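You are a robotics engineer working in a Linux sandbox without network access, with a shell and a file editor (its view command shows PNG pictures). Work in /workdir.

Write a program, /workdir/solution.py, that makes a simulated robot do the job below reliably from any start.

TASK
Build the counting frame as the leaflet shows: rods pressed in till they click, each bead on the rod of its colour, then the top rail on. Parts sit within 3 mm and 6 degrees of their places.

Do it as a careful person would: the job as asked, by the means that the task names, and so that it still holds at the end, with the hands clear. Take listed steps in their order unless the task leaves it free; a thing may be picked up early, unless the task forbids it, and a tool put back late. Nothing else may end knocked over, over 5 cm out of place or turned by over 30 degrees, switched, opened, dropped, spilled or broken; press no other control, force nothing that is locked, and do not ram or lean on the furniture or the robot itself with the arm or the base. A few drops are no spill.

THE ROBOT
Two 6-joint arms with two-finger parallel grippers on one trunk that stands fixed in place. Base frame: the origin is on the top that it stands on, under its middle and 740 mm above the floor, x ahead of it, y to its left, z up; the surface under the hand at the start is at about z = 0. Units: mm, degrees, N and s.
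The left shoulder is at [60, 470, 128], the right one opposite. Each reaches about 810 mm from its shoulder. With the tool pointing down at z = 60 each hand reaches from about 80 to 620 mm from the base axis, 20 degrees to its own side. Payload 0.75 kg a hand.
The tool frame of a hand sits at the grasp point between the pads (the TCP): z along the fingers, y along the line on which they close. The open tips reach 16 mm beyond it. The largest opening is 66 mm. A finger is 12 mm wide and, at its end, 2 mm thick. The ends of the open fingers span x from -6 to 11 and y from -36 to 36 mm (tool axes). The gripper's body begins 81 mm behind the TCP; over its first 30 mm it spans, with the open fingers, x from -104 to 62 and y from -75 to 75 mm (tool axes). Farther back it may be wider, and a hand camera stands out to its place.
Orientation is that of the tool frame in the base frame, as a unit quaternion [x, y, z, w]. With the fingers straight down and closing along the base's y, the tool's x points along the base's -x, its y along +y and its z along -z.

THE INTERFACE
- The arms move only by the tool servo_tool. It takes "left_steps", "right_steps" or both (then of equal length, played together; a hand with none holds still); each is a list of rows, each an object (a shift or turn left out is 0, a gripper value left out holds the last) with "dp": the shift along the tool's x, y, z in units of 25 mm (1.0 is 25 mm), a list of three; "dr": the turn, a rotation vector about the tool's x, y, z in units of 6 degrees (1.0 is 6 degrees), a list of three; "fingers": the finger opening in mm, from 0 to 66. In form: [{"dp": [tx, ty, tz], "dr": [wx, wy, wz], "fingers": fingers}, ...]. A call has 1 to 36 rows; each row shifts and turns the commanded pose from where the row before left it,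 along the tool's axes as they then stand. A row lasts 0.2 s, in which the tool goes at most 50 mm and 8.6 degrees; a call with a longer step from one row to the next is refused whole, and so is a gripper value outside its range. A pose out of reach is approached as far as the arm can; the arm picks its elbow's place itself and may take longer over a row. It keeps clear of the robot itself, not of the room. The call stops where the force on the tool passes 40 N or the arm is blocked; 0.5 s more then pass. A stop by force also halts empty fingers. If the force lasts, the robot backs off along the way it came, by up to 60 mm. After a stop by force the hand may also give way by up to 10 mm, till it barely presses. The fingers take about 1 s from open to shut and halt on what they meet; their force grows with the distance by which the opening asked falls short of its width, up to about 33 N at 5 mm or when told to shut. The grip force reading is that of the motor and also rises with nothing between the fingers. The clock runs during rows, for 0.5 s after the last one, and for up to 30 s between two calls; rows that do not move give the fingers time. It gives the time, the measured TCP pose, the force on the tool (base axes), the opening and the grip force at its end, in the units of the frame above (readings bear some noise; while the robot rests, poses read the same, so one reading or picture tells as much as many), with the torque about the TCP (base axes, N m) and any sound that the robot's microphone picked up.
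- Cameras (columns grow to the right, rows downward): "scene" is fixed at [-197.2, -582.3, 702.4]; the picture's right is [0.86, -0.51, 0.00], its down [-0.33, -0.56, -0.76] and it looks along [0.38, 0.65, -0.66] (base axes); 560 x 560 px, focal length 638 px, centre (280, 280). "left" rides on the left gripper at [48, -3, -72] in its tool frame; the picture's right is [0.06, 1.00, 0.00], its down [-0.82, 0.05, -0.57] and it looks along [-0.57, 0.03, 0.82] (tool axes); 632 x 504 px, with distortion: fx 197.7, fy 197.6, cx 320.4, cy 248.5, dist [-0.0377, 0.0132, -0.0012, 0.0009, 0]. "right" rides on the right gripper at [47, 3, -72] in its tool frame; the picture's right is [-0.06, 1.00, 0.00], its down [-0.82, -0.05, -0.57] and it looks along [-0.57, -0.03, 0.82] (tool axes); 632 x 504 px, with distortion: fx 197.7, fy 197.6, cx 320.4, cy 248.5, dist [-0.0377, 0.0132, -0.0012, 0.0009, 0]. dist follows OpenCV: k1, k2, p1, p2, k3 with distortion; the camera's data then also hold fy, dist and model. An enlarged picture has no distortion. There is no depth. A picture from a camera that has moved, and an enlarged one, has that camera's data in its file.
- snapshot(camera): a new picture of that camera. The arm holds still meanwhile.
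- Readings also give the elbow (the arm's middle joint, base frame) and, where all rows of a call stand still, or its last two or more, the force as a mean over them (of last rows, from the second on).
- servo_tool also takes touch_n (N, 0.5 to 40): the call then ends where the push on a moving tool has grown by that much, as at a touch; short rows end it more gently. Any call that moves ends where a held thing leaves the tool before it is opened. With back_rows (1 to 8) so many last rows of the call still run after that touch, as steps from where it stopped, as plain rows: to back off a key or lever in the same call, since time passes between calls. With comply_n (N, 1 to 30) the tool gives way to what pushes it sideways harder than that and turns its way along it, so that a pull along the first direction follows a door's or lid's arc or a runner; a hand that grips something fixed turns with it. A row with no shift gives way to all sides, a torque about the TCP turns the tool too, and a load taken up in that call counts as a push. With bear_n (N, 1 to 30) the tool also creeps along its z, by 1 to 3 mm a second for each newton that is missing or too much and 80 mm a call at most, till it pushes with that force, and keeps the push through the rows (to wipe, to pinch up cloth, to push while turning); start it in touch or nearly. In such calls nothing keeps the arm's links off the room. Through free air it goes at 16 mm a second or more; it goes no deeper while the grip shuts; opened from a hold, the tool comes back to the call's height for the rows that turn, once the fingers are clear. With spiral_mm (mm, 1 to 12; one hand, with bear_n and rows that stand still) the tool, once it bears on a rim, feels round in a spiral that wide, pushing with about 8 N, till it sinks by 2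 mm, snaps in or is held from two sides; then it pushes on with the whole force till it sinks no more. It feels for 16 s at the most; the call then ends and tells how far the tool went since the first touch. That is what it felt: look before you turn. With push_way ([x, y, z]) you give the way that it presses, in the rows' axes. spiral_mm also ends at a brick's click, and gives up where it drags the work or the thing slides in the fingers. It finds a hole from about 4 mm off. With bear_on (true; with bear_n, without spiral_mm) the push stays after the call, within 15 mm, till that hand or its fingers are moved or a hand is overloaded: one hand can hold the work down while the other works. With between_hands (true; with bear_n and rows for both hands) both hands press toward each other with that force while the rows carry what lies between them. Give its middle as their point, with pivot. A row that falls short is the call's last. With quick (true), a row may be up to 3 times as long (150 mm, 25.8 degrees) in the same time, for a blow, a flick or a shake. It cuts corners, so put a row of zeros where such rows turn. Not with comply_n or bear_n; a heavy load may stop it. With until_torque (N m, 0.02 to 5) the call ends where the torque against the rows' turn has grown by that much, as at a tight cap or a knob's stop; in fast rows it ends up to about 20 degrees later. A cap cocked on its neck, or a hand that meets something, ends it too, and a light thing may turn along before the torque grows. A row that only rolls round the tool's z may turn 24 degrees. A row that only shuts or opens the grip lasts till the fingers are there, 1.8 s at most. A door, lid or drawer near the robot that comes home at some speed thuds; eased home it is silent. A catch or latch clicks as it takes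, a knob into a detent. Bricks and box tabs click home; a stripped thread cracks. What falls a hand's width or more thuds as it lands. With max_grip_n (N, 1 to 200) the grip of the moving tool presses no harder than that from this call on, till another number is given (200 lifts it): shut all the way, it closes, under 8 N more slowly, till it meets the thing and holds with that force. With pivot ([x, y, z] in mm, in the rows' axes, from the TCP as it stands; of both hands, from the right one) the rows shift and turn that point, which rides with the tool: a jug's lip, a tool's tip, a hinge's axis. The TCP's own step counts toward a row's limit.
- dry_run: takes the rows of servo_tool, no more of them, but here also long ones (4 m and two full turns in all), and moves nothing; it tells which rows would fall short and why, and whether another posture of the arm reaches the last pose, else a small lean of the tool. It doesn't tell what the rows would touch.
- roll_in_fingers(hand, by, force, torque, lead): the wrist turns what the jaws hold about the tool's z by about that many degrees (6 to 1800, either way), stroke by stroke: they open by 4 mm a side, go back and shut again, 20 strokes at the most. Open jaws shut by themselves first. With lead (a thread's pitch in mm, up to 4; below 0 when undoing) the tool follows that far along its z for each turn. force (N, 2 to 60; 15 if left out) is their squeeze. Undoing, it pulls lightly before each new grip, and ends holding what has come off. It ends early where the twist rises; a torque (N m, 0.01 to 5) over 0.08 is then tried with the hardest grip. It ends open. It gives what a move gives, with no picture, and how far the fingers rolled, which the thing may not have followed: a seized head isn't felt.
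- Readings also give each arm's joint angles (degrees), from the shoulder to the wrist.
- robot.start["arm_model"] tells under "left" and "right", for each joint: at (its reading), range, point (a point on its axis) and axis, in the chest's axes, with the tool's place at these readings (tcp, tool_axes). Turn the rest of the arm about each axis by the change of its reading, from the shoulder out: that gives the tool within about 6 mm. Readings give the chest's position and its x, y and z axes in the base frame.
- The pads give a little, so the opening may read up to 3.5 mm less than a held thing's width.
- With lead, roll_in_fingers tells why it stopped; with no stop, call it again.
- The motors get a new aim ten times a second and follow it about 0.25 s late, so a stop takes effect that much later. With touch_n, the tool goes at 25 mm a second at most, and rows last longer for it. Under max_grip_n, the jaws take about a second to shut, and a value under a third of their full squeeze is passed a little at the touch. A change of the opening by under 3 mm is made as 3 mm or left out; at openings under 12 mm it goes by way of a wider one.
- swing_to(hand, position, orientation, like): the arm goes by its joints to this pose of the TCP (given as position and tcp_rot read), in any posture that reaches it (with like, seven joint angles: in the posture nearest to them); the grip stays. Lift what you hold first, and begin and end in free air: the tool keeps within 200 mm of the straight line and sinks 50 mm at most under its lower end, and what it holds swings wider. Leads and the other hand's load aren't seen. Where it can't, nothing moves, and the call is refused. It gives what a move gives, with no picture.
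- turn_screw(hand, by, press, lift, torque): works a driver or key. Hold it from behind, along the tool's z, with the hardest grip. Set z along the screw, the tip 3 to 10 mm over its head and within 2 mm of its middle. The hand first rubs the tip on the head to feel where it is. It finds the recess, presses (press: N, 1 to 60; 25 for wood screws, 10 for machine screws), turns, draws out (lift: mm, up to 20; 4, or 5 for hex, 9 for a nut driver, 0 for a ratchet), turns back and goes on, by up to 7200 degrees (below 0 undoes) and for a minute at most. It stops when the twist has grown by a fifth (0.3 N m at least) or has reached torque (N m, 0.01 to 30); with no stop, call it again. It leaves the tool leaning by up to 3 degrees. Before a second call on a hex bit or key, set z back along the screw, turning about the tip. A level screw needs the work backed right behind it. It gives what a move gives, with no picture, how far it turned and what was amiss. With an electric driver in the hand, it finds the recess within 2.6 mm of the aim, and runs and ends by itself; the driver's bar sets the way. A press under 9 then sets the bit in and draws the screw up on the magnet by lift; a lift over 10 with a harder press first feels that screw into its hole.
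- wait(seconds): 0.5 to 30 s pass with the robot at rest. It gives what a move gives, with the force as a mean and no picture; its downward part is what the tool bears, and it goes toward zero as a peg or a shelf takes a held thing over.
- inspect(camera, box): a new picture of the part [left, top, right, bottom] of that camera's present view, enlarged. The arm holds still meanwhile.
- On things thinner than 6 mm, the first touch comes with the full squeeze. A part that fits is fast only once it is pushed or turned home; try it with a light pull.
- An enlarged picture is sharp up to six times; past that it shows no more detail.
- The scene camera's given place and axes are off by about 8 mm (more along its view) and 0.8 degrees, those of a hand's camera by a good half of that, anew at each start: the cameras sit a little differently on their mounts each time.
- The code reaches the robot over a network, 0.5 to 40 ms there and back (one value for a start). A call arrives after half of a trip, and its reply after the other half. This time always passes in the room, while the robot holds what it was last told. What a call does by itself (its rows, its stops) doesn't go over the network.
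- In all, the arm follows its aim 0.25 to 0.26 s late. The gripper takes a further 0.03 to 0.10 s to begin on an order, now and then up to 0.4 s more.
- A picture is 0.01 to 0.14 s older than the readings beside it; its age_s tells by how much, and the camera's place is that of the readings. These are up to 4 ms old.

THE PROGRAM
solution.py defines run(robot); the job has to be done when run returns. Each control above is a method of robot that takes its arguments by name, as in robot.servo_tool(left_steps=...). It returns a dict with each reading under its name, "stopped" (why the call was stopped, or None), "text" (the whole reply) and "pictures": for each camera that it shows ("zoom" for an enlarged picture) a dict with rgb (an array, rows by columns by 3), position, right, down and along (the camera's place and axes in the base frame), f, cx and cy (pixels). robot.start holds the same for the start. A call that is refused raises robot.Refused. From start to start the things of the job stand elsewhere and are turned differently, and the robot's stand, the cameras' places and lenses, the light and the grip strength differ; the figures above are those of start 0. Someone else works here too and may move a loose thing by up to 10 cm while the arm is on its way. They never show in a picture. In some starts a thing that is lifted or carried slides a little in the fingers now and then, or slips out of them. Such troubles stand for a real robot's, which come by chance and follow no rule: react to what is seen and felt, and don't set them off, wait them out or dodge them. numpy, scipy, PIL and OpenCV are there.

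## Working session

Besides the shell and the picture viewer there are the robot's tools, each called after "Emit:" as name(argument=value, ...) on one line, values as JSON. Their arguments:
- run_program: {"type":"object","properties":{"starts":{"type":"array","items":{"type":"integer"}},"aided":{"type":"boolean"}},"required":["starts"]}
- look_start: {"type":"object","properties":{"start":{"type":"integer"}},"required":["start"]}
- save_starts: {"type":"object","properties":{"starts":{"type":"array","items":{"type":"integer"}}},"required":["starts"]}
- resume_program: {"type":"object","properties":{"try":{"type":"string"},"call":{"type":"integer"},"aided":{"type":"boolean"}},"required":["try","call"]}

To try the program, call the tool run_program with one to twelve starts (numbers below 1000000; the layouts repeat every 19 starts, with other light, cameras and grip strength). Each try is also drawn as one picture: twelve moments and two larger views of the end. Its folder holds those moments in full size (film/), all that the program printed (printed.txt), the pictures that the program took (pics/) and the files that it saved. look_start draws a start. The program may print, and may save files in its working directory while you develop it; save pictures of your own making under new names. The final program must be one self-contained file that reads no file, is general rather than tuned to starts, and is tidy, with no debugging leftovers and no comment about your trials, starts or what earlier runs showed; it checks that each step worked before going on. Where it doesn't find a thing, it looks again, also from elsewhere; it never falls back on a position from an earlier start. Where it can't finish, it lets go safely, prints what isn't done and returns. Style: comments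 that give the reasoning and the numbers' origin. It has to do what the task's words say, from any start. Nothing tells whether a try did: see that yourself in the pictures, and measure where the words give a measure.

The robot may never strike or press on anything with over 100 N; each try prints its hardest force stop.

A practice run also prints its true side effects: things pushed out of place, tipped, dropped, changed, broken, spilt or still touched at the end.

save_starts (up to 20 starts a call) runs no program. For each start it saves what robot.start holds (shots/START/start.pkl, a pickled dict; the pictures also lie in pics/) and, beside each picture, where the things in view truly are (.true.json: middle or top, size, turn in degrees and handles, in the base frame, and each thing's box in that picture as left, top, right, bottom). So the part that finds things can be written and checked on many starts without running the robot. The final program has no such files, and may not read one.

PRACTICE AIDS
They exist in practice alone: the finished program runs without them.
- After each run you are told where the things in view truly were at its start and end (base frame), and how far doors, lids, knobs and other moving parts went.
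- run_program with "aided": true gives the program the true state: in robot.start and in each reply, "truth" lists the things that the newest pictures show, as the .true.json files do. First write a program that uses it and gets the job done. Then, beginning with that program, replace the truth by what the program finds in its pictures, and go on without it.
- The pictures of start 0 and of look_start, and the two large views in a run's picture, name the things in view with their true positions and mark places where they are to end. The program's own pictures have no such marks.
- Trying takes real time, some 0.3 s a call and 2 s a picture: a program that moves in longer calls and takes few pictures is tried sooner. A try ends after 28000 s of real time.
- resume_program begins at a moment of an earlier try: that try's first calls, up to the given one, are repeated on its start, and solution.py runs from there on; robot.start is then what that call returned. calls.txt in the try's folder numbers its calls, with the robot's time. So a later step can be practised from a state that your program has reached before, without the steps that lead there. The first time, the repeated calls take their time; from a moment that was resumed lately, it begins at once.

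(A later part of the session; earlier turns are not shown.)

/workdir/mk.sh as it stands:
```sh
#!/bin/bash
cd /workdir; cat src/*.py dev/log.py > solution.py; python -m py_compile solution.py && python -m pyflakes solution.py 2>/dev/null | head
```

```bash
cd /workdir && cat src/45_find.py src/50_room.py src/60_hand.py
```

```text
# -------------------------------------------------------------- finding things

def levelled(fit, point, z=0.0):
    """The fitted pose without its tilt, kept the same at this point of the thing."""
    place = flat(0, 0, yaw_of(fit.pose), z)
    return shifted(place, (apply(fit.pose, point) - apply(place, point)) * [1, 1, 0])


def dots_seen(picture, base):
    """How many of the base's dots show their own colour."""
    return sum(picture.share(colour, ring(dot, 3, 8)[0])
               for colour, dot in zip(ROD_COLOURS, apply(base, BASE.dots)))


def find_board(pictures, board, middle=(250, 30), span=480):
    """Pose of a board, or None. The base is turned the way that its dots say."""
    score, guess = board.seek(pictures, middle, span)
    if score < 0.4:
        return None
    if board is BASE:
        guess = max(board.ways(guess), key=lambda way: sum(dots_seen(picture, way) for picture in pictures))
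    # With something at one of its ends, the guess is off lengthwise.
    fits = [fit for picture in pictures for along in (0, -10, 10, -20, 20)
            if (fit := board.fit(picture, guess @ flat(along, 0, 0)))]
    best = max(fits, key=lambda fit: fit.support - fit.doubt[:2].max(), default=None)
    return levelled(best, board.holes[1]) if best and best.support > 0.5 else None


def find_beads(pictures, colour, boards):
    """Poses of the beads of one colour that lie on the mat, in the tray or on
    one of these boards. Their size tells them from the dots and labels on the
    base; their round outline, from the drawings on the leaflet."""
    fits = []
    for picture in pictures:
        _, labels, boxes, _ = cv2.connectedComponentsWithStats(picture.mask(colour).astype(np.uint8))
        for label in np.flatnonzero(boxes[1:, cv2.CC_STAT_AREA] > 40) + 1:
            hull = cv2.convexHull(np.argwhere(labels == label)[:, ::-1].astype(np.float32))[:, 0]
            level = 3.0   # the tray's floor is at 4
            for board in boards:
                top = board.shape.size[2]
                spot = apply(inv(board.place), picture.on_level(hull, top + 7.5).mean(0))
                if np.all(np.abs(spot[:2]) < board.shape.size[:2] / 2):
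                    level = top
            middle, sides, _ = cv2.minAreaRect(picture.on_level(hull, level + 7.5)[:, :2].astype(np.float32))
            if 20 < min(sides) and max(sides) < 46:
                fit = BEAD.fit(picture, flat(*middle, 0, level))
                if fit and fit.support > 0.6 and BEAD.shows(picture, fit.pose, colour) > 0.5:
                    fits.append(fit)
    places = []
    for fit in sorted(fits, key=lambda fit: fit.doubt[:2].max() - fit.support):
        if all(np.linalg.norm(fit.pose[:2, 3] - other[:2, 3]) > 25 for other in places):
            places.append(levelled(fit, UP * 7.5, fit.pose[2, 3]))
    return places


def rod_stands(pictures, hole):
    """A rod's foot is at least half as bright as the wood round it; an empty hole, a tenth (in blue)."""
    middle, around = ring(hole, 1.5)[0], ring(hole, 10)[0]
    for picture in pictures:
        inside, outside = (np.median(sample(picture.rgb[..., 2], picture.pixel(points)[None]))
                           for points in (middle, around))
        if picture.share("wood", around) > 0.6 and inside < 0.3 * outside:
            return False
    return True


def find_tray(pictures):
    score, place = best_rectangle(*ground_map(pictures, "grey", (11,), (250, -30), 450), 190, 190, range(0, 90, 3))
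    return place if score > 0.4 else None


def find_leaflet(pictures):
    """Pose of the middle of the leaflet's front edge, y pointing to its back. It
    faces the robot; the edge is where 420 mm of paper meet the mat."""
    score, place = best_rectangle(*ground_map(pictures, "paper", (0,), (450, 0), 430), 420, 24,
                                  range(-130, -49, 2), open_side=True)
    return place @ flat(0, -12, 0) if score > 0.3 else None

# ------------------------------------------------------------ what is in the way

def hand_points(opening):
    """Points on the surface of the gripper, in its tool frame. The fingers grow
    from 12 x 2 mm at their tips to 60 x 42 mm at the body."""
    points = []
    for z in np.arange(16, -81, -9.5):
        half, thick = min(30, 6 + 0.34 * (16 - z)), 2 + 0.41 * (16 - z)
        points += [(x, side * (opening / 2 + out), z) for side in (-1, 1) for out in (0, thick / 2, thick)
                   for x in np.linspace(-half, half, 2 + int(half / 6))]
    points += [(x, y, -81) for x in np.linspace(-104, 62, 13) for y in np.linspace(-75, 75, 12)]
    points += [(x, y, -68) for x in (42, 52, 62) for y in (-12, 0, 12)]      # the camera
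    points += [(x, y, z) for x in (-110, 0, 62) for y in (-50, 50) for z in (-130, -190)]
    return np.array(points, float)


class Room:
    """Everything that the arms must keep off: fixed boxes, and the parts where they are now."""

    def __init__(self):
        self.boxes, self.parts = {}, []
        self.put("mast foot", np.eye(4), (104, 104, 130), is_round=True)
        self.put("mast", flat(-130, 0, 0), (300, 70, 900))
        for y in (-470, 470):
            self.put(f"arm's plate {y}", flat(62, y, 0), (206, 206, 7), is_round=True)
            self.put(f"arm's turret {y}", flat(62, y, 0), (128, 128, 160), is_round=True)
            self.put(f"arm's case {y}", flat(-70, y, 0), (140, 104, 65))

    def put(self, name, place, size, is_round=False):
        """place is the middle of the box's underside."""
        self.boxes[name] = (place, np.array(size, float), is_round)

    def put_tray(self, place):
        """Its rim: 190 mm square and 12 mm high."""
        for turns in range(4):
            self.put(f"tray rim {turns}", place @ flat(0, 0, 90 * turns) @ flat(0, 92, 0), (190, 7, 12))

    def put_leaflet(self, edge):
        """It stands like a tent, 265 mm high and 193 mm deep, with the wall right behind it."""
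        self.put("leaflet", edge @ pose(turn([-20, 0, 0])) @ flat(0, 40, 0), (440, 80, 285))
        self.put("leaflet's back", edge @ flat(0, 140, 0), (440, 100, 268))
        self.put("wall", flat(edge[0, 3] + 250, 0, 0), (100, 2000, 1000))

    def gap(self, points, skip=None):
        """For each set of points, its least distance from all things (100 at most)."""
        gap = np.full(len(points), 100.0)
        middles = points.mean(1)
        radius = np.linalg.norm(points - middles[:, None], axis=2).max()
        lying = [(part.place, part.shape.size, part.shape.is_round)
                 for part in self.parts if part.held is None and part is not skip]
        for place, size, is_round in [*self.boxes.values(), *lying]:
            to_box = inv(place @ pose(pos=UP * size[2] / 2))
            near = (np.abs(apply(to_box, middles)) - size / 2).max(1) < radius + gap
            own = np.abs(apply(to_box, points[near]))
            if is_round:
                own[..., :2] = np.linalg.norm(own[..., :2], axis=-1, keepdims=True)
            gap[near] = np.minimum(gap[near], (own - size / 2).max(2).min(1))
        return gap

# ------------------------------------------------------------------ the hands

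MARGIN = 15.0     # kept from everything while travelling; the tool trails its path by up to 10 mm
CEILING = 148.0   # above the rods' tops (132): safe even if they have been moved meanwhile


class Hand(Arm):
    """An arm with its camera, that finds its way round the things in the room."""

    def __init__(self, robot, side, room):
        super().__init__(robot, side)
        self.room, self.drawn_mount = room, self.mount
        view = robot.start["pictures"][side]
        self.gains = white_balance(view["rgb"])
        self.whole = Picture(view, self.mount, self.gains)   # the view, in the tool frame
        self.part = None                                     # what it holds
        self.shunned = []                                    # postures that didn't work, each with a penalty
        self.parking = pose(downward(0), (290, self.sign * 440, 330))
        self.open_middle = pose(downward(0), (250, self.sign * 180, 310))

    def look(self, points=None, margin=10.0, past_load=True):
        """A picture; enlarged to these points, if any are given."""
        box = None
        if points is not None:
            own = apply(inv(self.tool), points)
            pixels, rim = self.whole.pixel(own), margin * self.whole.scale(own)
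            low, high = pixels.min(0) - rim, pixels.max(0) + rim
            half = self.whole.size / 2 * np.clip(np.max((high - low) / self.whole.size), 1 / 6, 1)
            middle = np.clip((low + high) / 2, half, self.whole.size - half)
            if half[0] < self.whole.size[0] / 3:
                box = np.r_[middle - half, middle + half].round().astype(int).tolist()
        if box:
            data = self.robot.inspect(camera=self.side, box=box)["pictures"]["zoom"]
        else:
            data = self.robot.snapshot(camera=self.side)["pictures"][self.side]
        picture = Picture(data, self.tool @ self.mount, self.gains)
        if self.part and past_load:
            shape = self.part.shape
            middle = UP * shape.size[2] / 2
            picture.blot_out(apply(self.tool @ self.part.held, (shape.cloud - middle) * (1 + 5 / shape.size) + middle))
        return picture

    def sees(self, tools, points):
        """Whether all points lie between the picture's upper edge (17 degrees
        behind the tool's z) and the fingertips (25 degrees before it)."""
        ray = np.einsum("nji,nkj->nki", tools[:, :3, :3], points - tools[:, None, :3, 3]) - self.mount[:3, 3]
        ahead, aside = np.degrees(np.arctan2(-ray[..., 0], ray[..., 2])), np.abs(ray[..., 1]) / ray[..., 2]
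        return np.all((ahead > -13) & (ahead < 22) & (aside < 0.8), 1)

    def body(self, q, opening=None):
        """Where the gripper's points are, for a stack of joint angles. Without
        an opening: as it is now, with what it holds."""
        points = hand_points(opening or self.width)
        if self.part and not opening:
            points = np.vstack([points, apply(self.part.held, self.part.shape.cloud)])
        tools = self.tool_at(q)
        return points @ tools[:, :3, :3].transpose(0, 2, 1) + tools[:, None, :3, 3]

    def gap(self, q, opening=None, skip=None):
        """Room left round the gripper and the forearm (45 mm in radius). The robot
        keeps the gripper, but not its load, off its own shoulder, which catches
        things up to 100 mm from its axis once they are 60 mm up."""
        q = np.reshape(q, (-1, 6))
        body, forearm = self.body(q, opening), apply(self.stand, self.chain.forearm(q + self.zero))
        gap = np.minimum(self.room.gap(body, skip), self.room.gap(forearm) - 45)
        if self.part and not opening:
            load = body[:, -len(self.part.shape.cloud):]
            aside = np.linalg.norm(load[..., :2] - self.chain.shoulder[:2], axis=2)
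            gap = np.minimum(gap, np.maximum(aside - 100, 60 - load[..., 2]).min(1))
        return gap

    def shun(self, tool, penalty=20.0):
        """Have later plans prefer other postures to this one."""
        self.shunned.append((self.joints_for(tool), penalty))

    @contextmanager
    def trying(self, tool):
        """Shun this posture if what is done from it goes wrong."""
        try:
            yield
        except Trouble:
            self.shun(tool)
            raise

    def dislike(self, q):
        return sum(np.where(np.abs(q - bad).max(1) < 5, penalty, 0) for bad, penalty in self.shunned)

    def can_work(self, tool, rise):
        """Whether there is a roomy way to above a pose, and the robot allows the way down to it."""
        above = shifted(tool, UP * rise)
        route = self.route(self.joints_for(above), MARGIN + 3)
        allowed = route and self.allows(np.vstack([*route, self.joints_for(between(above, tool, 15))]))
        if not allowed:
            self.shun(tool, np.inf)
        return allowed

    def height(self, q):
        """Of the lowest point of the hand and its load."""
        return self.body(np.reshape(q, (-1, 6)))[..., 2].min()

    def sweep(self, a, b):
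        """Joint angles from a to b, in steps that fit a row."""
        way = self.chain.forward(np.linspace(a, b, 9))
        length = np.linalg.norm(np.diff(way[:, :3, 3], axis=0), axis=1).max() * 8
        swing = np.linalg.norm(turn_of(way[1:, :3, :3] @ way[:-1, :3, :3].transpose(0, 2, 1)), axis=1).max() * 8
        return np.linspace(a, b, int(max(length / 36, swing / 7.5)) + 2)[1:]

    def is_free(self, q, sweep, margin):
        """Whether a sweep from q keeps this margin, also midway between its steps."""
        path = np.vstack([q, sweep])
        path = np.vstack([path, (path[1:] + path[:-1]) / 2])
        return self.gap(path).min() > margin and self.height(path) > margin

    def climb(self, q, rise, back, least, aside=None):
        """Joint angles from q straight up, drawn back toward the shoulder, where the
        arm reaches higher; before that, perhaps aside (x, y and a turn about the
        vertical). None if that leaves less than the least room."""
        tool = corner = self.tool_at(q)
        tools = np.zeros((0, 4, 4))
        if aside is not None:
            corner = pose(turn(UP * aside[2]) @ tool[:3, :3], tool[:3, 3] + (aside[0], aside[1], 0))
            tools = np.vstack([between(tool, corner, 12, 5), [corner] * 2])   # it waits for the tool to catch up
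        inward = unit((self.chain.shoulder - corner[:3, 3]) * [1, 1, 0])
        path = self.joints_for(np.vstack([tools, between(corner, shifted(corner, UP * rise + inward * back), 30)]))
        return np.vstack([q, path]) if self.chain.in_range(path).all() and self.gap(path).min() > least else None

    def ways_up(self, q):
        """Straight ways from q up to ever more room, each with what speaks against it."""
        least, lacking = min(MARGIN, self.gap(q)[0] - 1), max(0.0, CEILING + 4 - self.height(q))
        ways = [(q[None], 5 * lacking)]
        for rise in {lacking / 2, lacking, lacking + 40, lacking + 90, lacking + 160} - {0}:
            for back in (0, 50, 100, 170):
                if (way := self.climb(q, rise, back, least)) is not None:
                    ways.append((way, rise + back + 5 * max(0.0, lacking - rise)))
                    break
        return ways

    def way_out(self, q, middle, margin):
        """From a tight place, as under the shoulder or beside the mast, to a posture in the open."""
        room, lacking = self.gap(q)[0] - 1, max(0.0, CEILING + 4 - self.height(q))
        asides = [None] + [(*(turn(UP * heading)[:2, 0] * size), spin) for size in (45, 90)
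                           for spin in (0, -45, 45) for heading in range(0, 360, 45)]
        for least, aside in product((margin, margin - 10), asides):
            for rise, back in ((lacking, 0), (lacking + 40, 60), (lacking + 40, 150), (lacking / 2, 0)):
                way = self.climb(q, rise, back, min(least, room), aside)
                if way is not None and self.is_free(way[-1], across := self.sweep(way[-1], middle), margin):
                    return way, across
        return None

    def route(self, goal, margin=MARGIN):
        """Joint angles that lead up and across, and then down to the goal's,
        without touching anything. None if there is no such way."""
        options = sorted(product(self.ways_up(self.q), self.ways_up(goal)), key=lambda pair: pair[0][1] + pair[1][1])
        for (up, _), (down, _) in options:
            across = self.sweep(up[-1], down[-1])
            route = np.vstack([up[1:], across]), down[::-1][1:]
            if self.is_free(up[-1], across, margin) and self.allows(np.vstack(route)):
                return route
        middle = np.r_[self.joints_for(self.open_middle)[:5], (self.q[5] + goal[5]) / 2]
        if (out := self.way_out(self.q, middle, margin)) and (back := self.way_out(goal, middle, margin)):
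            route = np.vstack([out[0][1:], out[1], self.sweep(middle, back[0][-1])]), back[0][::-1][1:]
            if self.allows(np.vstack(route)):
                return route
        return None

    def can_go(self, goal):
        q = self.joints_for(goal)
        return self.chain.in_range(q) and self.gap(q)[0] > MARGIN and self.route(q) is not None

    def go(self, path, **options):
        """Follow a path through free air and come to rest at its end."""
        went = self.follow(path, rest=2, **options)
        self.check_grip()
        if not went:
            raise Trouble(f"the {self.side} hand was stopped on its way")

    def shift(self, goal, **options):
        """Go straight to a pose nearby."""
        path = self.joints_for(between(self.tool, goal, 12))
        if not self.chain.in_range(path[-1]):
            raise Trouble(f"the {self.side} hand doesn't reach that far")
        if not self.in_step:
            self.get_in_step()
        self.go(path, **options)

    def travel(self, goal, check=None):
        """Go to a pose. check is shown a picture before the hand comes down among the things."""
        if not self.in_step:
            self.get_in_step()
        route = self.route(self.joints_for(goal))
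        if route is None:
            raise Trouble(f"the {self.side} hand finds no free way")
        across, down = route
        if check and self.height(self.joints_for(goal)) < CEILING and len(down):
            self.go(across)
            check(self.look())
            self.go(down)
        else:
            self.go(np.vstack([across, down]))
        self.in_step = False

    def park(self):
        if np.linalg.norm(self.tool[:3, 3] - self.parking[:3, 3]) > 50:
            self.travel(self.parking)

    def holds(self, shape):
        """The pads give, so the opening reads up to 3.5 mm less than the part's width."""
        return -3.5 < self.width - shape.thickness < 1.5

    def check_grip(self):
        if self.part and not self.holds(self.part.shape):
            part, self.part = self.part, None
            self.room.parts.remove(part)
            raise Trouble(f"the {part} slipped out of the fingers")
```

```bash
cd /workdir && cat src/70_calibrate.py src/75_plan.py
```

```text
# ---------------------------------------------------------------- calibration

def sight_base(picture, near=(250, 50), span=350):
    """Pose of the base as a camera of uncertain pose sees it, or None."""
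    score, guess = BASE.seek([picture], near, span)
    if score > 0.4:
        fits = [Fit(picture, BASE.outline, way, (30, 30, 20, 5, 5, 8), 8) for way in BASE.ways(guess)]
        fit = max(fits, key=lambda fit: fit.support + 0.2 * dots_seen(picture, fit.pose))
        if fit.support > 0.8:
            return Fit(picture, BASE.outline, fit.pose, (30, 30, 30, 8, 8, 8), 2).pose
    return None


def calibration_views(hand, base, count):
    """Postures that show the whole base and differ as much as can be."""
    low, high = np.array([-90, -45, -5, -70, 30, -130]), np.array([90, 50, 125, 70, 120, 130])
    low, high = np.maximum(low, hand.chain.limits[:, 0] + 8), np.minimum(high, hand.chain.limits[:, 1] - 8)
    q = np.random.default_rng(0).uniform(low, high, (60000, 6))
    tools = hand.tool_at(q)
    ray = base[:3, 3] - (tools @ hand.mount)[:, :3, 3]
    good = (hand.sees(tools, apply(base, BASE.corners * [1.15, 1.3, 1])) & hand.chain.in_range(q, 4)
            & (angle_between(ray, -UP) < 42) & (np.linalg.norm(ray, axis=1) < 560) & (tools[:, 2, 3] > 180)
            & (angle_between(tools[:, :3, 2], -UP) < 45) & (hand.sign * tools[:, 1, 3] > -130))
    q = q[good]
    q = q[hand.gap(q) > 2 * MARGIN] if len(q) else q
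    chosen = [hand.q]
    for _ in range(min(count, len(q))):
        apart = np.linalg.norm((q[:, None] - chosen) * [1, 1, 1, 1, 1, 0.5], axis=2).min(1)
        chosen.append(q[apart.argmax()])
    return sorted(chosen[1:], key=lambda view: view[5])   # the wrist's roll is the slow joint


def adjust(hand, sights, base, doubt):
    """Find the joints' zeros, the camera's seat, the arm's stand and the base's
    place from sights of the base, each a pair of joint readings and the base's
    pose in the camera. doubt says how well base is known (mm and degrees).
    Gives the base's pose and each sight's miss in mm."""
    q, seen = (np.array(column) for column in zip(*sights))
    foot = pose(pos=hand.chain.shoulder * [1, 1, 0])
    # How far each unknown usually is from its drawn value, in the order of parts().
    spread = np.r_[[1] * 3, [3] * 3, [4] * 3, [0.4] * 3, 6, 6, 1, 0.6, 0.6, doubt]

    def parts(x):
        stand = foot @ nudge(np.r_[x[12:17], 0]) @ inv(foot)
        return x[:6], hand.drawn_mount @ nudge(x[6:12]), stand, base @ flat(*x[17:])

    def misses(x):
        zero, mount, stand, place = parts(x)
        error = inv(place) @ stand @ hand.chain.forward(q + zero) @ mount @ seen
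        middle = BASE.holes[1]
        return np.hstack([(error @ np.append(middle, 1))[:, :3] - middle, 3 * turn_of(error[:, :3, :3])])

    def cost(x):
        return np.r_[misses(x).ravel() / 0.35, x / spread]   # sights scatter by 0.35 mm and 0.12 degrees

    x = least_squares(cost, np.zeros(20), x_scale=spread).x
    hand.zero, hand.mount, hand.stand, place = parts(x)
    hand.whole.camera = hand.mount
    return place, np.abs(misses(x)).max(1)


def calibrate(hand, base, known):
    """The fingertips lie up to 6 degrees from where they are read, mostly because
    each joint's zero is off. Sights of the base from several sides bring that
    down to about half a mm. Gives the base's pose; if that is known, it is kept,
    so that both arms agree on where things are."""
    sights, found, miss = [], base, None
    doubt = (0.3, 0.3, 0.1) if known else (100, 100, 30)
    for q in calibration_views(hand, base, 8):
        if not hand.can_go(hand.tool_at(q)):
            continue
        hand.travel(hand.tool_at(q))
        picture = hand.look(apply(found, BASE.corners), margin=45 if len(sights) < 2 else 20)
        place = sight_base(picture, found[:2, 3], 170)
        if place is not None:
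            sights.append((hand.q, inv(picture.camera) @ place))
            found, miss = adjust(hand, sights, base, doubt)
    while len(sights) > 5 and miss.max() > 1.2:   # leave out a sight that disagrees with the others
        del sights[miss.argmax()]
        found, miss = adjust(hand, sights, base, doubt)
    if len(sights) < 5 or miss.max() > 2.5:
        raise Trouble(f"the {hand.side} hand's sights of the base don't agree")
    return found

# ------------------------------------------------------------------- planning

ROD_TOP = BASE.size[2] - ROD.sunk + ROD.size[2]


class Step:
    """One part to be put on the base. Heights are those of its underside: where
    it meets its counterpart, where it is let go and where it is to end."""

    def __init__(self, shape, hole, meets, ends, free=None, colour=None):
        self.shape, self.hole, self.colour, self.kind = shape, hole, colour, (shape, colour)
        self.meets, self.ends, self.free = meets, ends, free or ends
        self.rise = max(shape.clear, meets + 20 - self.free)   # from there up to where the hand takes aim

    def seat(self, base, height):
        return base @ pose(pos=(BASE.holes[self.hole][0], 0, height))

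    def __str__(self):
        what = f"{self.colour} bead" if self.colour else self.shape.name
        return what + ("" if self.shape is RAIL else f" at the {ROD_COLOURS[self.hole]} dot")


def leaflet_steps():
    """The steps in the leaflet's order. A bead is let go 60 mm up at the lowest,
    which keeps the camera above the rods; it slides the last 32 mm."""
    top, steps = BASE.size[2], []
    steps += [Step(ROD, hole, top, top - ROD.sunk) for hole in range(3)]
    for colour, count in BEADS.items():
        for ends in top + BEAD.size[2] * np.arange(count):
            steps.append(Step(BEAD, ROD_COLOURS.index(colour), ROD_TOP, ends, max(60, ends + 3), colour))
    return steps + [Step(RAIL, 1, ROD_TOP, top - ROD.sunk + ROD.shoulder)]


def ease(hand, tools, part, rise, least, spare=4):
    """How well the hand can work on a part at each of these poses, coming from
    rise above it: room to spare (15 mm at most) less the strain on the joints.
    It is -inf out of reach or with less than the least room."""
    q = np.array([hand.joints_for(shifted(tools, UP * rise * share)) for share in (0, 0.5, 1)])
    good, score = hand.chain.in_range(q, spare).all(0), np.full(len(tools), -np.inf)
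    if good.any():
        q = q[:, good]
        gap = np.min([hand.gap(level, part.shape.opening, part) for level in q], 0)
        # The wrist is stiffest unrolled, and a nearly straight elbow has no reach to spare.
        strain = np.abs(q[0][:, [3, 5]]) @ [0.06, 0.03] + 0.4 * np.maximum(0, 36 - q[2, :, 2])
        # The robot is likely to refuse the gripper's middle within about 190 mm of the arm's own foot.
        from_foot = (tools[good] @ [0, 0, -60, 1])[:, :3] - hand.chain.shoulder * [1, 1, 0]
        strain += np.maximum(0, 200 - np.linalg.norm(from_foot, axis=1)) + hand.dislike(q[0])
        score[good] = np.where(gap > least, np.minimum(gap, 15) - strain, -np.inf)
    return score


def best_pick(hand, part, grasp):
    """Ease of the best way to take a part, the part's pose turned to suit that
    way, and the pose it will have in the tool."""
    shape = part.shape
    ways = shape.ways(part.place)
    tools = ways @ grasp
    # Leaning, a fingertip's corner comes lower; it has to stay 2.5 mm off what the part lies on.
    tips = np.array([(x, y * (shape.opening / 2 + 2), 16, 1) for x in (-6, 6) for y in (-1, 1)])
    rise = np.maximum(0, apply(part.place, shape.corners)[:, 2].min() + 2.5 - (tools @ tips.T)[:, 2].min(1))
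    tools = shifted(tools, np.outer(rise, UP))
    score = np.where(rise < 7, ease(hand, tools, part, shape.clear, 2), -np.inf)
    best = score.argmax()
    return score[best], ways[best], inv(tools[best]) @ ways[best]


def best_drop(hand, part, held, goal, rise):
    """Ease of the best way to bring a part to its goal, and the goal turned to suit that way.
    Until it is in the hand, some room and reach are kept spare for a grip that turns out otherwise."""
    ways = part.shape.ways(goal)
    least, spare = (2, 0.5) if hand.part else (2 if goal[2, 3] < 5 else 6, 4)
    score = ease(hand, ways @ inv(held), part, rise, least, spare)
    return score.max(), ways[score.argmax()]


def best_carry(hands, parts, goal, rise, for_fitting=True):
    """The easiest way to bring one of these parts to a goal: hand, part, its
    turned pose, its pose in the tool and the turned goal. None if there is no way."""
    best, plan = -np.inf, None
    for cost, grasp in parts[0].shape.grasps(for_fitting):
        if best > 30 - cost:
            break
        for hand in hands:
            for part in parts:
                picking, way, held = best_pick(hand, part, grasp)
                if picking + 15 - cost > best:
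                    dropping, end = best_drop(hand, part, held, goal, rise)
                    if picking + dropping - cost > best:
                        best, plan = picking + dropping - cost, (hand, part, way, held, end)
    return plan


def view_past_rail(hand, above, base):
    """From straight above the base, the held rail hides it. Gives a pose beside
    that one from which one end of the base and much of its top are to be seen."""
    offsets = np.array([(x, y, 0) for x in (0, -30, 30, -60, 60) for y in (-85, 85, -60, 60)])
    views = shifted(above, offsets @ base[:3, :3].T)
    q, top = hand.joints_for(views), apply(base, BASE.corners[:4])
    score = (40 * (hand.sees(views, top[[0, 3]]) | hand.sees(views, top[[1, 2]]))
             + 30 * np.mean([hand.sees(views, dot[None]) for dot in apply(base, BASE.dots)], 0)
             + np.abs(offsets) @ [-0.1, 0.3, 0] - hand.dislike(q))
    return views[np.where(hand.chain.in_range(q, 2) & (hand.gap(q) > MARGIN), score, -np.inf).argmax()]


def free_spots(room, hands, shape):
    """Poses on the bare mat with room for a part and the fingers round it,
    those first that both arms reach best."""
    grid = [flat(x, y, yaw) for x in range(80, 481, 25) for y in range(-300, 301, 25)
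            for yaw in ((0,) if shape.is_round else (0, 45, 90, 135))]
    gaps = room.gap(np.array([apply(place, shape.cloud) for place in grid]))

    def drawback(entry):
        return max(np.linalg.norm((entry[0][:3, 3] - hand.chain.shoulder)[:2]) for hand in hands) - min(entry[1], 70)

    return [place for place, gap in sorted(zip(grid, gaps), key=drawback) if gap > 25]
```

```bash
cd /workdir && cat src/80_job.py; cat dev/log.py
```

```text
# -------------------------------------------------------------------- the job

# Where the left hand looks round from: x, y, heading and lean, 330 mm up; the
# right hand does so mirrored. The second set is for what the first didn't show.
STATIONS = ([(80, 230, 0, -8), (260, 230, 0, 0), (370, 230, 0, 18)],
            [(150, 120, -60, 10), (300, 150, -45, 15), (160, 260, 90, 0), (330, 330, 45, 10)])

# Hardest push. A rod clicks at about 15 N, and slides in the fingers at 20 to 26 N.
PUSH = {ROD: 22, PIN: 32, RAIL: 12}


class Job:
    def __init__(self, robot):
        self.room, self.troubles = Room(), (Trouble, robot.Refused)
        self.hands = [Hand(robot, side, self.room) for side in ("left", "right")]
        self.todo = leaflet_steps()
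        self.base = self.block = None
        self.built = {}   # the parts on the base, by their steps

    # ---- knowing where things are

    def loose(self, shape, colour=None):
        return [part for part in self.room.parts if part.shape is shape and part.colour == colour
                and part.held is None and part not in self.built.values()]

    def set_base(self, place):
        self.base.place = place
        for step, part in self.built.items():
            part.place = step.seat(place, step.ends)

    def call_on(self, hand):
        """Only one hand is over the table at a time."""
        for other in self.hands:
            if other is not hand:
                other.park()

    def views(self, stations):
        for hand in self.hands:
            self.call_on(hand)
            for x, y, heading, lean in stations:
                goal = pose(downward(hand.sign * heading, lean), (x, hand.sign * y, 330))
                if hand.reaches(goal) and hand.can_go(goal):
                    hand.travel(goal)
                    yield hand.look()

    def get_ready(self):
        """Until the table has been looked over, the hands stay above the tallest
        thing on it, the leaflet."""
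        self.room.put("unseen", flat(500, 0, 0), (800, 1000, 270))
        sights = (sight_base(picture) for stations in STATIONS for picture in self.views(stations))
        place = next((sight for sight in sights if sight is not None), None)
        if place is None:
            raise Trouble("the base isn't to be seen")
        place = flat(*place[:2, 3], yaw_of(place))
        for hand in self.hands:
            self.call_on(hand)
            place = calibrate(hand, place, known=hand is not self.hands[0])
        self.base = Part(BASE, place)

    def survey(self):
        """Find everything afresh; from more places if the next part doesn't show."""
        pictures, step = [], self.todo[0]
        for stations in STATIONS:
            pictures += self.views(stations)
            base, leaflet, tray = find_board(pictures, BASE), find_leaflet(pictures), find_tray(pictures)
            if base is None or leaflet is None:
                continue
            self.room.boxes.pop("unseen", None)
            self.room.put_leaflet(leaflet)
            if tray is not None:
                self.room.put_tray(tray)
            self.set_base(base)
            held = [hand.part for hand in self.hands if hand.part]
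            self.room.parts = [self.base, *self.built.values(), *held]
            self.room.parts += self.find_loose(pictures)
            left = len(self.loose(step.shape, step.colour))
            if step in self.built and left >= sum(other.kind == step.kind for other in self.todo):
                self.room.parts.remove(self.built.pop(step))   # it has come off again
            if held or left or step in self.built:
                return
        raise Trouble(f"no {step}, or the base or the leaflet, is to be seen")

    def find_loose(self, pictures):
        found = [Part(board, place) for board in (BLOCK, RAIL) if (place := find_board(pictures, board)) is not None]
        boards = [self.base, *found]
        for block in (part for part in boards if part.shape is BLOCK):
            found += [Part(ROD, pose(pos=hole - UP * (ROD.sunk + 1))) for hole in apply(block.place, BLOCK.holes)
                      if rod_stands(pictures, hole)]
        holes = apply(self.base.place, BASE.holes)
        for colour in BEADS:
            found += [Part(BEAD, place, colour) for place in find_beads(pictures, colour, boards)
                      if np.linalg.norm(holes[:, :2] - place[:2, 3], axis=1).min() > 15]
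        return found

    def check_unmoved(self, picture):
        """Someone may have moved a thing: then the mat shows where it was. The
        outer 12 mm don't count, as the hands themselves drag things a little."""
        for part in self.room.parts:
            if isinstance(part.shape, Board) and part.held is None and part.place[2, 3] < 5:
                if part.shape.shows(picture, part.place, "mat", inset=12) > 0.2:
                    raise Trouble(f"the {part} isn't where it was")

    def locate(self, hand, part):
        """Take a close look at a part that should be under the hand."""
        picture = hand.look(apply(part.place, part.shape.corners))
        fit = part.shape.fit(picture, part.place)
        if fit is None:
            raise Trouble(f"the {part} isn't where it was")
        return fit

    def measure_grip(self, hand):
        """A part shifts as the fingers shut and may slide on the way, so see how it sits in them.
        Its outline can settle on the fingers' edges instead, hence several first guesses."""
        part = hand.part
        shape, guess = part.shape, hand.tool @ part.held
        picture = hand.look(apply(guess, shape.corners), margin=6, past_load=False)
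        slack = (4, 1, 4, 1.5, 5, 0.01 if shape.is_round else 1.5)
        fits = [Fit(picture, shape.held_outline, guess, slack, 3, UP * shape.grip_height, (x, 0, z))
                for x in (0, -5, 5) for z in (0, -5, 5)]
        fit = max(fits, key=lambda fit: fit.support - 0.03 * fit.stray)
        if fit.support < 0.5:
            return None
        part.held = inv(hand.tool) @ fit.pose
        return fit

    # ---- handling parts

    def take(self, hand, part, way, held):
        """Shut the fingers on a part."""
        shape, part.place = part.shape, way
        self.call_on(hand)
        hand.grip(shape.opening, rest=0)
        with hand.trying(way @ inv(held)):
            hand.travel(shifted(way @ inv(held), UP * shape.clear), self.check_unmoved)
            fit = self.locate(hand, part)
            part.place = fit.pose if isinstance(shape, Rod) else levelled(fit, UP * shape.size[2], fit.pose[2, 3])
            goal = part.place @ inv(held)
            hand.shift(shifted(goal, UP * 3))
            hand.trim(goal, (0, 0, PAD), within=0.8)
            hand.grip(0, rest=2)
            if not hand.holds(shape):
                hand.grip(shape.opening)
                raise Trouble(f"the fingers didn't shut on the {part}")
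        hand.part, part.held, hand.clicked = part, held, False

    def pick(self, hand, part, way, held):
        self.take(hand, part, way, held)
        hand.shift(shifted(hand.tool, UP * 30))   # out of the block or the tray

    def let_go(self, hand, place, rise):
        part, above = hand.part, shifted(hand.tool, UP * rise)
        hand.relax()
        hand.grip(part.shape.opening, rest=2)
        hand.part, part.held, part.place = None, None, place
        hand.shift(above)

    def lay_aside(self, hand, spot):
        part = hand.part
        _, way = best_drop(hand, part, part.held, spot, part.shape.clear)
        hand.travel(shifted(way @ inv(part.held), UP * part.shape.clear), self.check_unmoved)
        self.measure_grip(hand)
        goal = way @ inv(part.held)
        hand.shift(shifted(goal, UP * 5))
        hand.lower(goal, part.held[:3, 3], 5, short=-1)
        self.let_go(hand, way, part.shape.clear)

    def set_down(self, hand):
        """Lay the held part on the first free spot that the hand can get to."""
        part = hand.part
        for spot in free_spots(self.room, [hand], part.shape)[::3]:
            score, way = best_drop(hand, part, part.held, spot, part.shape.clear)
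            if score > -10 and hand.can_work(way @ inv(part.held), part.shape.clear):
                return self.lay_aside(hand, spot)
        raise Trouble(f"there is no room to set the {part} down")

    def choose(self, parts, goal, rise, for_fitting=True):
        """The easiest way to take one of these parts for a goal that the robot allows, or None."""
        while plan := best_carry(self.hands, parts, goal, rise, for_fitting):
            hand, part, way, held, end = plan
            self.call_on(hand)
            if hand.can_work(way @ inv(held), part.shape.clear) and hand.can_work(end @ inv(held), rise):
                return plan[:4]
        return None

    def fetch(self, step):
        """Take up a part for this step. Where no hand can bring it to the base in
        one go, it is first laid on the mat where one can."""
        parts, goal = self.loose(step.shape, step.colour), step.seat(self.base.place, step.free)
        if not parts:
            raise Trouble(f"no {step} is left")
        plan = self.choose(parts, goal, step.rise)
        if plan is None and step.shape is not ROD:
            for spot in free_spots(self.room, self.hands, step.shape)[:12]:
                if (best_carry(self.hands, [Part(step.shape, spot)], goal, step.rise)
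                        and (first := self.choose(parts, spot, step.shape.clear, for_fitting=False))):
                    self.pick(*first)
                    self.lay_aside(first[0], spot)
                    plan = self.choose([first[1]], goal, step.rise)
                    break
        if plan is None:
            raise Trouble(f"the {step} is out of reach")
        self.pick(*plan)
        return plan[0]

    def aim(self, hand, step):
        """The tool's pose for letting the part go, from fresh looks at the base and the part."""
        part = hand.part
        score, way = best_drop(hand, part, part.held, step.seat(self.base.place, step.free), step.rise)
        if score == -np.inf:
            self.set_down(hand)
            raise Trouble(f"the {step} can't be put on as it is held")
        own = inv(self.base.place) @ way
        above = shifted(way @ inv(part.held), UP * step.rise)
        view = view_past_rail(hand, above, self.base.place) if step.shape is RAIL else above
        with hand.trying(view):
            hand.travel(view, self.check_unmoved)
            self.set_base(levelled(self.locate(hand, self.base), BASE.holes[step.hole]))
        planned = part.held
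        if not self.measure_grip(hand):
            self.set_down(hand)
            raise Trouble(f"the {step} has twisted in the fingers")
        if view is not above or np.linalg.norm(turn_of(planned[:3, :3].T @ part.held[:3, :3])) > 4:
            hand.shift(shifted(self.base.place @ own @ inv(part.held), UP * step.rise))
        return self.base.place @ own @ inv(part.held)

    def thread(self, hand, step):
        """Bring the held part into its hole or onto its rod, lifting it and taking
        aim again when it catches. The camera is least sure of how far ahead of it the
        part is, so later tries also go a little beyond and short of the aim. Gives
        the tool's pose for letting go."""
        for ahead in (0, 0, -1.5, 1.5):
            goal = self.aim(hand, step)
            goal = shifted(goal, ahead * unit(-goal[:3, 0] * [1, 1, 0]))
            # A bead is on once it is past the rod's shoulder; the rod and the rail go on to their seats.
            level = max(step.free, step.meets - 22)
            inside, point = shifted(goal, UP * (level - step.free)), hand.part.held[:3, 3]
            ready = hand.lifted(inside, point, step.meets + 3 - level)
            hand.shift(shifted(ready, UP * 2))
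            hand.trim(ready, point)
            if hand.lower(inside, point, 12, short=0 if step.shape is BEAD else 5) < 2:
                return goal
            hand.shift(shifted(goal, UP * step.rise))
        hand.shun(goal)
        raise Trouble(f"the {step} catches each time")

    def mount(self, hand, step):
        part, goal = hand.part, self.thread(hand, step)
        if step.shape is BEAD:
            hand.shift(goal)
        else:
            hand.lower(goal, part.held[:3, 3], PUSH[step.shape], short=-5)
            if hand.pressing < 5 and not hand.clicked:
                raise Trouble(f"the {step} met no seat")
        self.built[step], part.fast = part, hand.clicked
        self.let_go(hand, step.seat(self.base.place, step.ends), step.rise)

    def press_home(self, step):
        """A rod that hasn't clicked stands straight in its hole once it is let go.
        Taken by its pin, it can't slide in the fingers: their tips bear on its shoulder."""
        rod = self.built[step]
        rod.shape = PIN
        plan = self.choose([rod], rod.place, PIN.clear)
        if plan is None:
            raise Trouble(f"the {step} is out of reach")
        hand = plan[0]
        self.take(*plan)
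        hand.lower(hand.tool, rod.held[:3, 3], PUSH[PIN], short=-8)
        rod.fast = hand.clicked
        self.let_go(hand, rod.place, PIN.clear)
        return hand

    def look_at(self, step):
        """Bring a hand above the part of this step."""
        part = self.built[step]
        goal = step.seat(self.base.place, step.free)
        options = [(*best_drop(hand, part, inv(grasp), goal, step.rise), hand, grasp, cost)
                   for hand in self.hands for cost, grasp in part.shape.grasps(True)]
        score, way, hand, grasp, _ = max(options, key=lambda option: option[0] - option[4])
        if score == -np.inf:
            raise Trouble(f"the {step} is out of reach")
        self.call_on(hand)
        hand.travel(shifted(way @ grasp, UP * step.rise), self.check_unmoved)
        return hand

    def confirm(self, hand, step):
        """See that the part sits where it should; a rod must have clicked, too."""
        part = self.built[step]
        if step.shape is ROD and not part.fast:
            hand = self.press_home(step)
        self.set_base(levelled(self.locate(hand, self.base), BASE.holes[step.hole]))
        if step.shape is BEAD:
            if not BEAD.tops_stack(hand.look(apply(part.place, BEAD.corners)), part.place):
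                raise Trouble(f"the {step} isn't on its rod")
            return
        fit = self.locate(hand, part)
        high = (apply(fit.pose, part.shape.corners) - apply(part.place, part.shape.corners))[:, 2].max()
        if step.shape is ROD and not part.fast and high > 0.7:
            raise Trouble(f"the {step} doesn't click")
        if high > 3:
            raise Trouble(f"the {step} doesn't sit well")

    def do(self, step):
        if step in self.built:
            hand = self.look_at(step)
        else:
            hand = next((hand for hand in self.hands if hand.part), None) or self.fetch(step)
            self.call_on(hand)
            self.mount(hand, step)
        self.confirm(hand, step)

    def work(self):
        failures, surveyed = 0, False
        while self.todo and failures < 5:
            try:
                if self.base is None:
                    self.get_ready()
                if not surveyed:
                    self.survey()
                self.do(self.todo[0])
                self.todo.pop(0)
                failures, surveyed = 0, True
            except self.troubles as trouble:
                print(f"Looking again: {trouble}.")
                failures, surveyed = failures + 1, False

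    def leave(self):
        """Set down what is still held, and take the hands away."""
        for hand in self.hands:
            try:
                if hand.part:
                    self.set_down(hand)
                hand.park()
            except self.troubles as trouble:
                print(f"Not cleared away: {trouble}.")


def run(robot):
    job = Job(robot)
    job.work()
    job.leave()
    print("Not done: " + ", ".join(map(str, job.todo)) + "." if job.todo else "The counting frame is built.")

# ---- dev logging
import pickle,sys,traceback
np.set_printoptions(precision=2,suppress=True,linewidth=200)
PICS=[]; CTX=[]
import builtins
_LOG=[]
def print(*a,**k):
    t=' '.join(map(str,a)); _LOG.append(t)
    if not t.startswith((' ','STEP','survey','ready')): builtins.print(t)
def _wrap(cls,name,after=None,before=None):
    f=getattr(cls,name)
    def g(self,*a,**k):
        CTX.append(name)
        if before: before(self,*a,**k)
        try: r=f(self,*a,**k)
        finally: CTX.pop()
        if after: after(self,r,*a,**k)
        return r
    setattr(cls,name,g)
def _look(self,p,*a,**k):
    PICS.append(dict(tag='/'.join(c for c in CTX if c not in('do','mount','fetch','thread','travel')),rgb=(p.rgb*255).clip(0,255).astype(np.uint8),focal=p.focal,centre=p.centre,lens=p.lens,camera=p.camera,clear=np.packbits(p.clear) if self.part else None,tool=self.tool,side=self.side,q=self.q))
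_wrap(Hand,'look',_look)
def _loc(self,f,hand,part):
    d=inv(part.place)@f.pose; PICS[-1].update(fit=f.pose,guess=part.place,shape=part.shape.name,colour=part.colour)
    print(f'   [{len(PICS)-1}] locate {part}: sup {f.support:.2f} d',d[:3,3],turn_of(d[:3,:3]))
def _loc0(self,hand,part): self._last=(part.place,part.shape.name)
_wrap(Job,'locate',_loc)
def _mg0(self,hand): hand._held0=hand.part.held
def _mg(self,f,hand):
    if f is None: print(f'   [{len(PICS)-1}] grip: NONE'); PICS[-1].update(fit=hand.tool@hand._held0,guess=hand.tool@hand._held0,shape=hand.part.shape.name,held=True); return
    g=hand.tool@hand._held0; d=inv(g)@f.pose; h=UP*hand.part.shape.grip_height; PICS[-1].update(fit=f.pose,guess=g,shape=hand.part.shape.name,colour=hand.part.colour,held=True)
    print(f'   [{len(PICS)-1}] grip: sup {f.support:.2f} d',apply(d,h)-h,turn_of(d[:3,:3]),'tip',d[:3,3],'w',hand.width,'g',hand.reply[hand.side+'_finger_force'])
_wrap(Job,'measure_grip',_mg,_mg0)
def _trim(self,r,goal,point=(0,0,0),**k): print('   trim',r,apply(self.tool,point)-apply(goal,point),turn_of(self.tool[:3,:3]@goal[:3,:3].T))
_wrap(Arm,'trim',_trim)
def _low0(self,*a,**k): self._tr=[]
def _low(self,r,goal,pt,force,short=0):
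    print(f'   lower {r:.1f} click {self.clicked} F',self.force,'lat/z/Fz/est:',' '.join(f'{np.linalg.norm((apply(t,pt)-apply(goal,pt))[:2]):.1f}/{(apply(t,pt)-apply(goal,pt))[2]:.0f}/{F[2]:.0f}/{e:.0f}' for t,F,e in self._tr),'tilt',turn_of(self.tool[:3,:3]@goal[:3,:3].T))
MOVES=[]
def _fol0(self,path,**k): self._q0=self.q
def _fol(self,r,path,**k): MOVES.append(dict(side=self.side,ctx=list(CTX),q0=self._q0,path=path[-3:],q=self.q,cmd=self.command,ok=r,held=bool(self.part)))
_wrap(Arm,'follow',_fol,_fol0)
_wrap(Arm,'lower',_low,_low0)
def _send(self,r,*a,**k):
    if CTX and 'lower' in CTX: self._tr.append((self.tool,self.force,(self.command[1]-self.q[1]-self.lag(self.q)[1,1])*4600/np.linalg.norm((self.tool[:3,3]-self.chain.shoulder)[:2])))
    t=[l for l in self.reply['text'].split('\n') if 'heard' in l or 'reach' in l]
    if not r or t: print('   !! send',CTX,r,self.reply['stopped'],t,'t',self.reply['t'],self.tool[:3,3])
_wrap(Arm,'send',_send)
_wrap(Arm,'allows',lambda s,r,p: None if r else print('   !! refused',CTX,p[-1].round(0)))
_wrap(Job,'do',before=lambda s,st:print('STEP',st,'t',max(h.reply['t'] for h in s.hands)))
_wrap(Job,'take',before=lambda s,h,p,way,held:print(f'  pick {p} {h.side} lean {angle_between(held[:3,2],-UP):.0f} at',way[:3,3],h.joints_for(way@inv(held)).round(0)))
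_wrap(Job,'survey',lambda s,r:print('survey:',[(str(p),p.place[:3,3].round(0).tolist()) for p in s.room.parts if p not in s.built.values()]))
_wrap(Job,'get_ready',lambda s,r:print('ready',[(h.zero.round(1).tolist()) for h in s.hands],s.base.place[:2,3],yaw_of(s.base.place)))
for n in('shift','travel'): _wrap(Hand,n)
for n in('aim','confirm','press_home','set_down','look_at','lay_aside','let_go','thread','mount','fetch'): _wrap(Job,n)
_run=run
def run(robot):
    try: _run(robot)
    except Exception: print(traceback.format_exc())
    finally:
        open('log.txt','w').write('\n'.join(_LOG)+'\n')
        for e in PICS: e['jpg']=cv2.imencode('.jpg',e.pop('rgb')[...,::-1],[cv2.IMWRITE_JPEG_QUALITY,97])[1]
        pickle.dump(PICS,open('pics.pkl','wb')); pickle.dump(MOVES,open('moves.pkl','wb'))
```

```bash
cd /workdir && ./mk.sh; tail -3 solution.py; cat dev/drop_exp.py dev/t35.py dev/lib.py dev/mm.py; ls runs | tail -30
```

```text
        open('log.txt','w').write('\n'.join(_LOG)+'\n')
        for e in PICS: e['jpg']=cv2.imencode('.jpg',e.pop('rgb')[...,::-1],[cv2.IMWRITE_JPEG_QUALITY,97])[1]
        pickle.dump(PICS,open('pics.pkl','wb')); pickle.dump(MOVES,open('moves.pkl','wb'))

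# ---- dev experiment: how do parts land?
def _run(robot):
    job=Job(robot); job.get_ready(); job.survey()
    rng=np.random.default_rng(int(abs(robot.start['left_position'][0]*10)))
    for k,step in enumerate(list(job.todo)):
        try:
            parts=[p for p in job.loose(step.shape,step.colour)]
            plan=job.choose(parts,step.seat(job.base.place,step.free),step.rise) if parts else None
            if plan is None: continue
            hand,part=plan[:2]; job.pick(*plan)
            if k%3:
                _,way=best_drop(hand,part,part.held,step.seat(job.base.place,step.free),step.rise)
                path=np.vstack(hand.route(hand.joints_for(shifted(way@inv(part.held),UP*step.rise))))
                hand.go(path[:max(1,int(len(path)*rng.uniform(0.2,0.9)))])
            print('drop',part,(hand.tool@part.held)[:3,3].round())
            hand.grip(part.shape.thickness+5,rest=3); hand.part=None; job.room.parts.remove(part)
            hand.shift(shifted(hand.tool,UP*60))
        except Trouble as t: print(t)
    list(job.views(STATIONS[0]))
    job.hands[1].park()
from lib import *
TR={3:dict(rod=[(294,142,62),(260,170,90),(261,190,69)]),5:dict(rod=[(217,87,5),(322,56,33),(337,262,69)]),8:dict(rod=[(296,336,25),(436,209,5),(316,239,69)]),17:dict(rod=[(257,225,5),(301,150,5),(394,179,69)])}
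for r in TR:
    P=load(f'025_start{r}'); ps=[topic(e) for e in P[-6:]]
    base=find_board(ps,BASE); T={3:(227,34),5:(244,7),8:(274,33),17:(252,-12)}[r]; off=np.r_[base[:2,3]-T,0]
    for c in TR[r]['rod']:
        out=[]
        for p in ps:
            u=p.pixel((np.array(c)+off)[None])
            if p.shows(u)[0]:
                x,y=u[0].round().astype(int); w=p.hsv[y-2:y+3,x-2:x+3].reshape(-1,3); k=w[:,2].argmax(); out.append('%3.0f/%.2f/%.2f'%tuple(w[k]))
        print(r,c,' '.join(out))
    p=ps[1]; m=p.mask('mat'); print('  mat sat pct',np.percentile(p.hsv[...,1][m],[1,10,50]),'val',np.percentile(p.hsv[...,2][m],[50,90,99]))
import glob,pickle,sys
exec(''.join(open(f).read() for f in sorted(glob.glob(__import__('os').environ.get('SRC','/workdir/src')+'/*.py'))))
np.set_printoptions(precision=2,suppress=True,linewidth=200)
class Fake:
    def __init__(s,start): s.start=start
def camof(d): return pose(Rotation.from_matrix(np.array([d[k] for k in('right','down','along')]).T).as_matrix(),d['position'])
def bgr(p): return np.ascontiguousarray((np.clip(p.rgb,0,1)*255).astype(np.uint8)[...,::-1])
def draw(im,p,f,outline,k=1):
    P,T=outline(apply(inv(f.pose),p.camera[:3,3]))
    h=getattr(f,'hits',np.zeros(len(P),bool))
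    if len(h)!=len(P): h=np.zeros(len(P),bool)
    for u,ok in zip((p.pixel(apply(f.pose,P))+.5)*k-.5,h):
        if np.abs(u).max()<5000: cv2.circle(im,tuple((u*16).round().astype(int).tolist()),16,(0,255,0) if ok else (255,0,255),-1,cv2.LINE_AA,4)
    return im
def classes(p):
    im=np.zeros(p.rgb.shape,np.uint8)
    for c,col in dict(mat=(0,90,0),wood=(40,120,200),red=(0,0,255),blue=(255,0,0),yellow=(0,255,255),paper=(255,255,255)).items(): im[p.mask(c)]=col
    return im
sys.path.insert(0,'/workdir')
from mont import mont
def topic(e,cam=None):
    p=Picture(dict(rgb=e['rgb'],f=e['focal'][0],fy=e['focal'][1],cx=e['centre'][0]+.5,cy=e['centre'][1]+.5,dist=e['lens']),e['camera'] if cam is None else cam,1)
    if e.get('clear') is not None: p.clear=np.unpackbits(e['clear'])[:p.clear.size].reshape(p.clear.shape)
    return p
def load(run): return pickle.load(open(f'/workdir/runs/{run}/pics.pkl','rb'))
def load(run):
    E=pickle.load(open(f'/workdir/runs/{run}/pics.pkl','rb'))
    for e in E:
        if 'jpg' in e: e['rgb']=np.ascontiguousarray(cv2.imdecode(e['jpg'],1)[...,::-1])
    return E
SH={s.name:s for s in(BASE,BLOCK,RAIL,ROD,BEAD)}
# montage of pictures from several runs: mm.py cols scale run:i,j run:k ...
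from lib import *
ims=[]
for a in sys.argv[3:]:
    run,idx=a.split(':'); P=load(run)
    for i in idx.split(','):
        e=P[int(i)]; im=np.ascontiguousarray(e['rgb'][...,::-1])
        if 'fit' in e:
            class F: pose=e['fit']
            sh=SH[e['shape']]; draw(im,topic(e),F,sh.held_outline if e.get('held') else sh.outline)
        cv2.putText(im,f"{run[4:]} {i} {e['tag']}",(5,20),0,0.7,(255,255,255),2); ims.append(im)
mont(ims,'/workdir/v/a.png',int(sys.argv[1]),float(sys.argv[2]))
018_start31
019_start10
020_start14
021_start14
022_start10
022_start23
022_start26
022_start31
022_start33
022_start35
023_start35
023_start40
023_start43
023_start46
023_start49
023_start50
023_start51
023_start53
023_start55
023_start58
023_start61
023_start64
024_start35
024_start49
024_start50
024_start61
025_start17
025_start3
025_start5
025_start8
```

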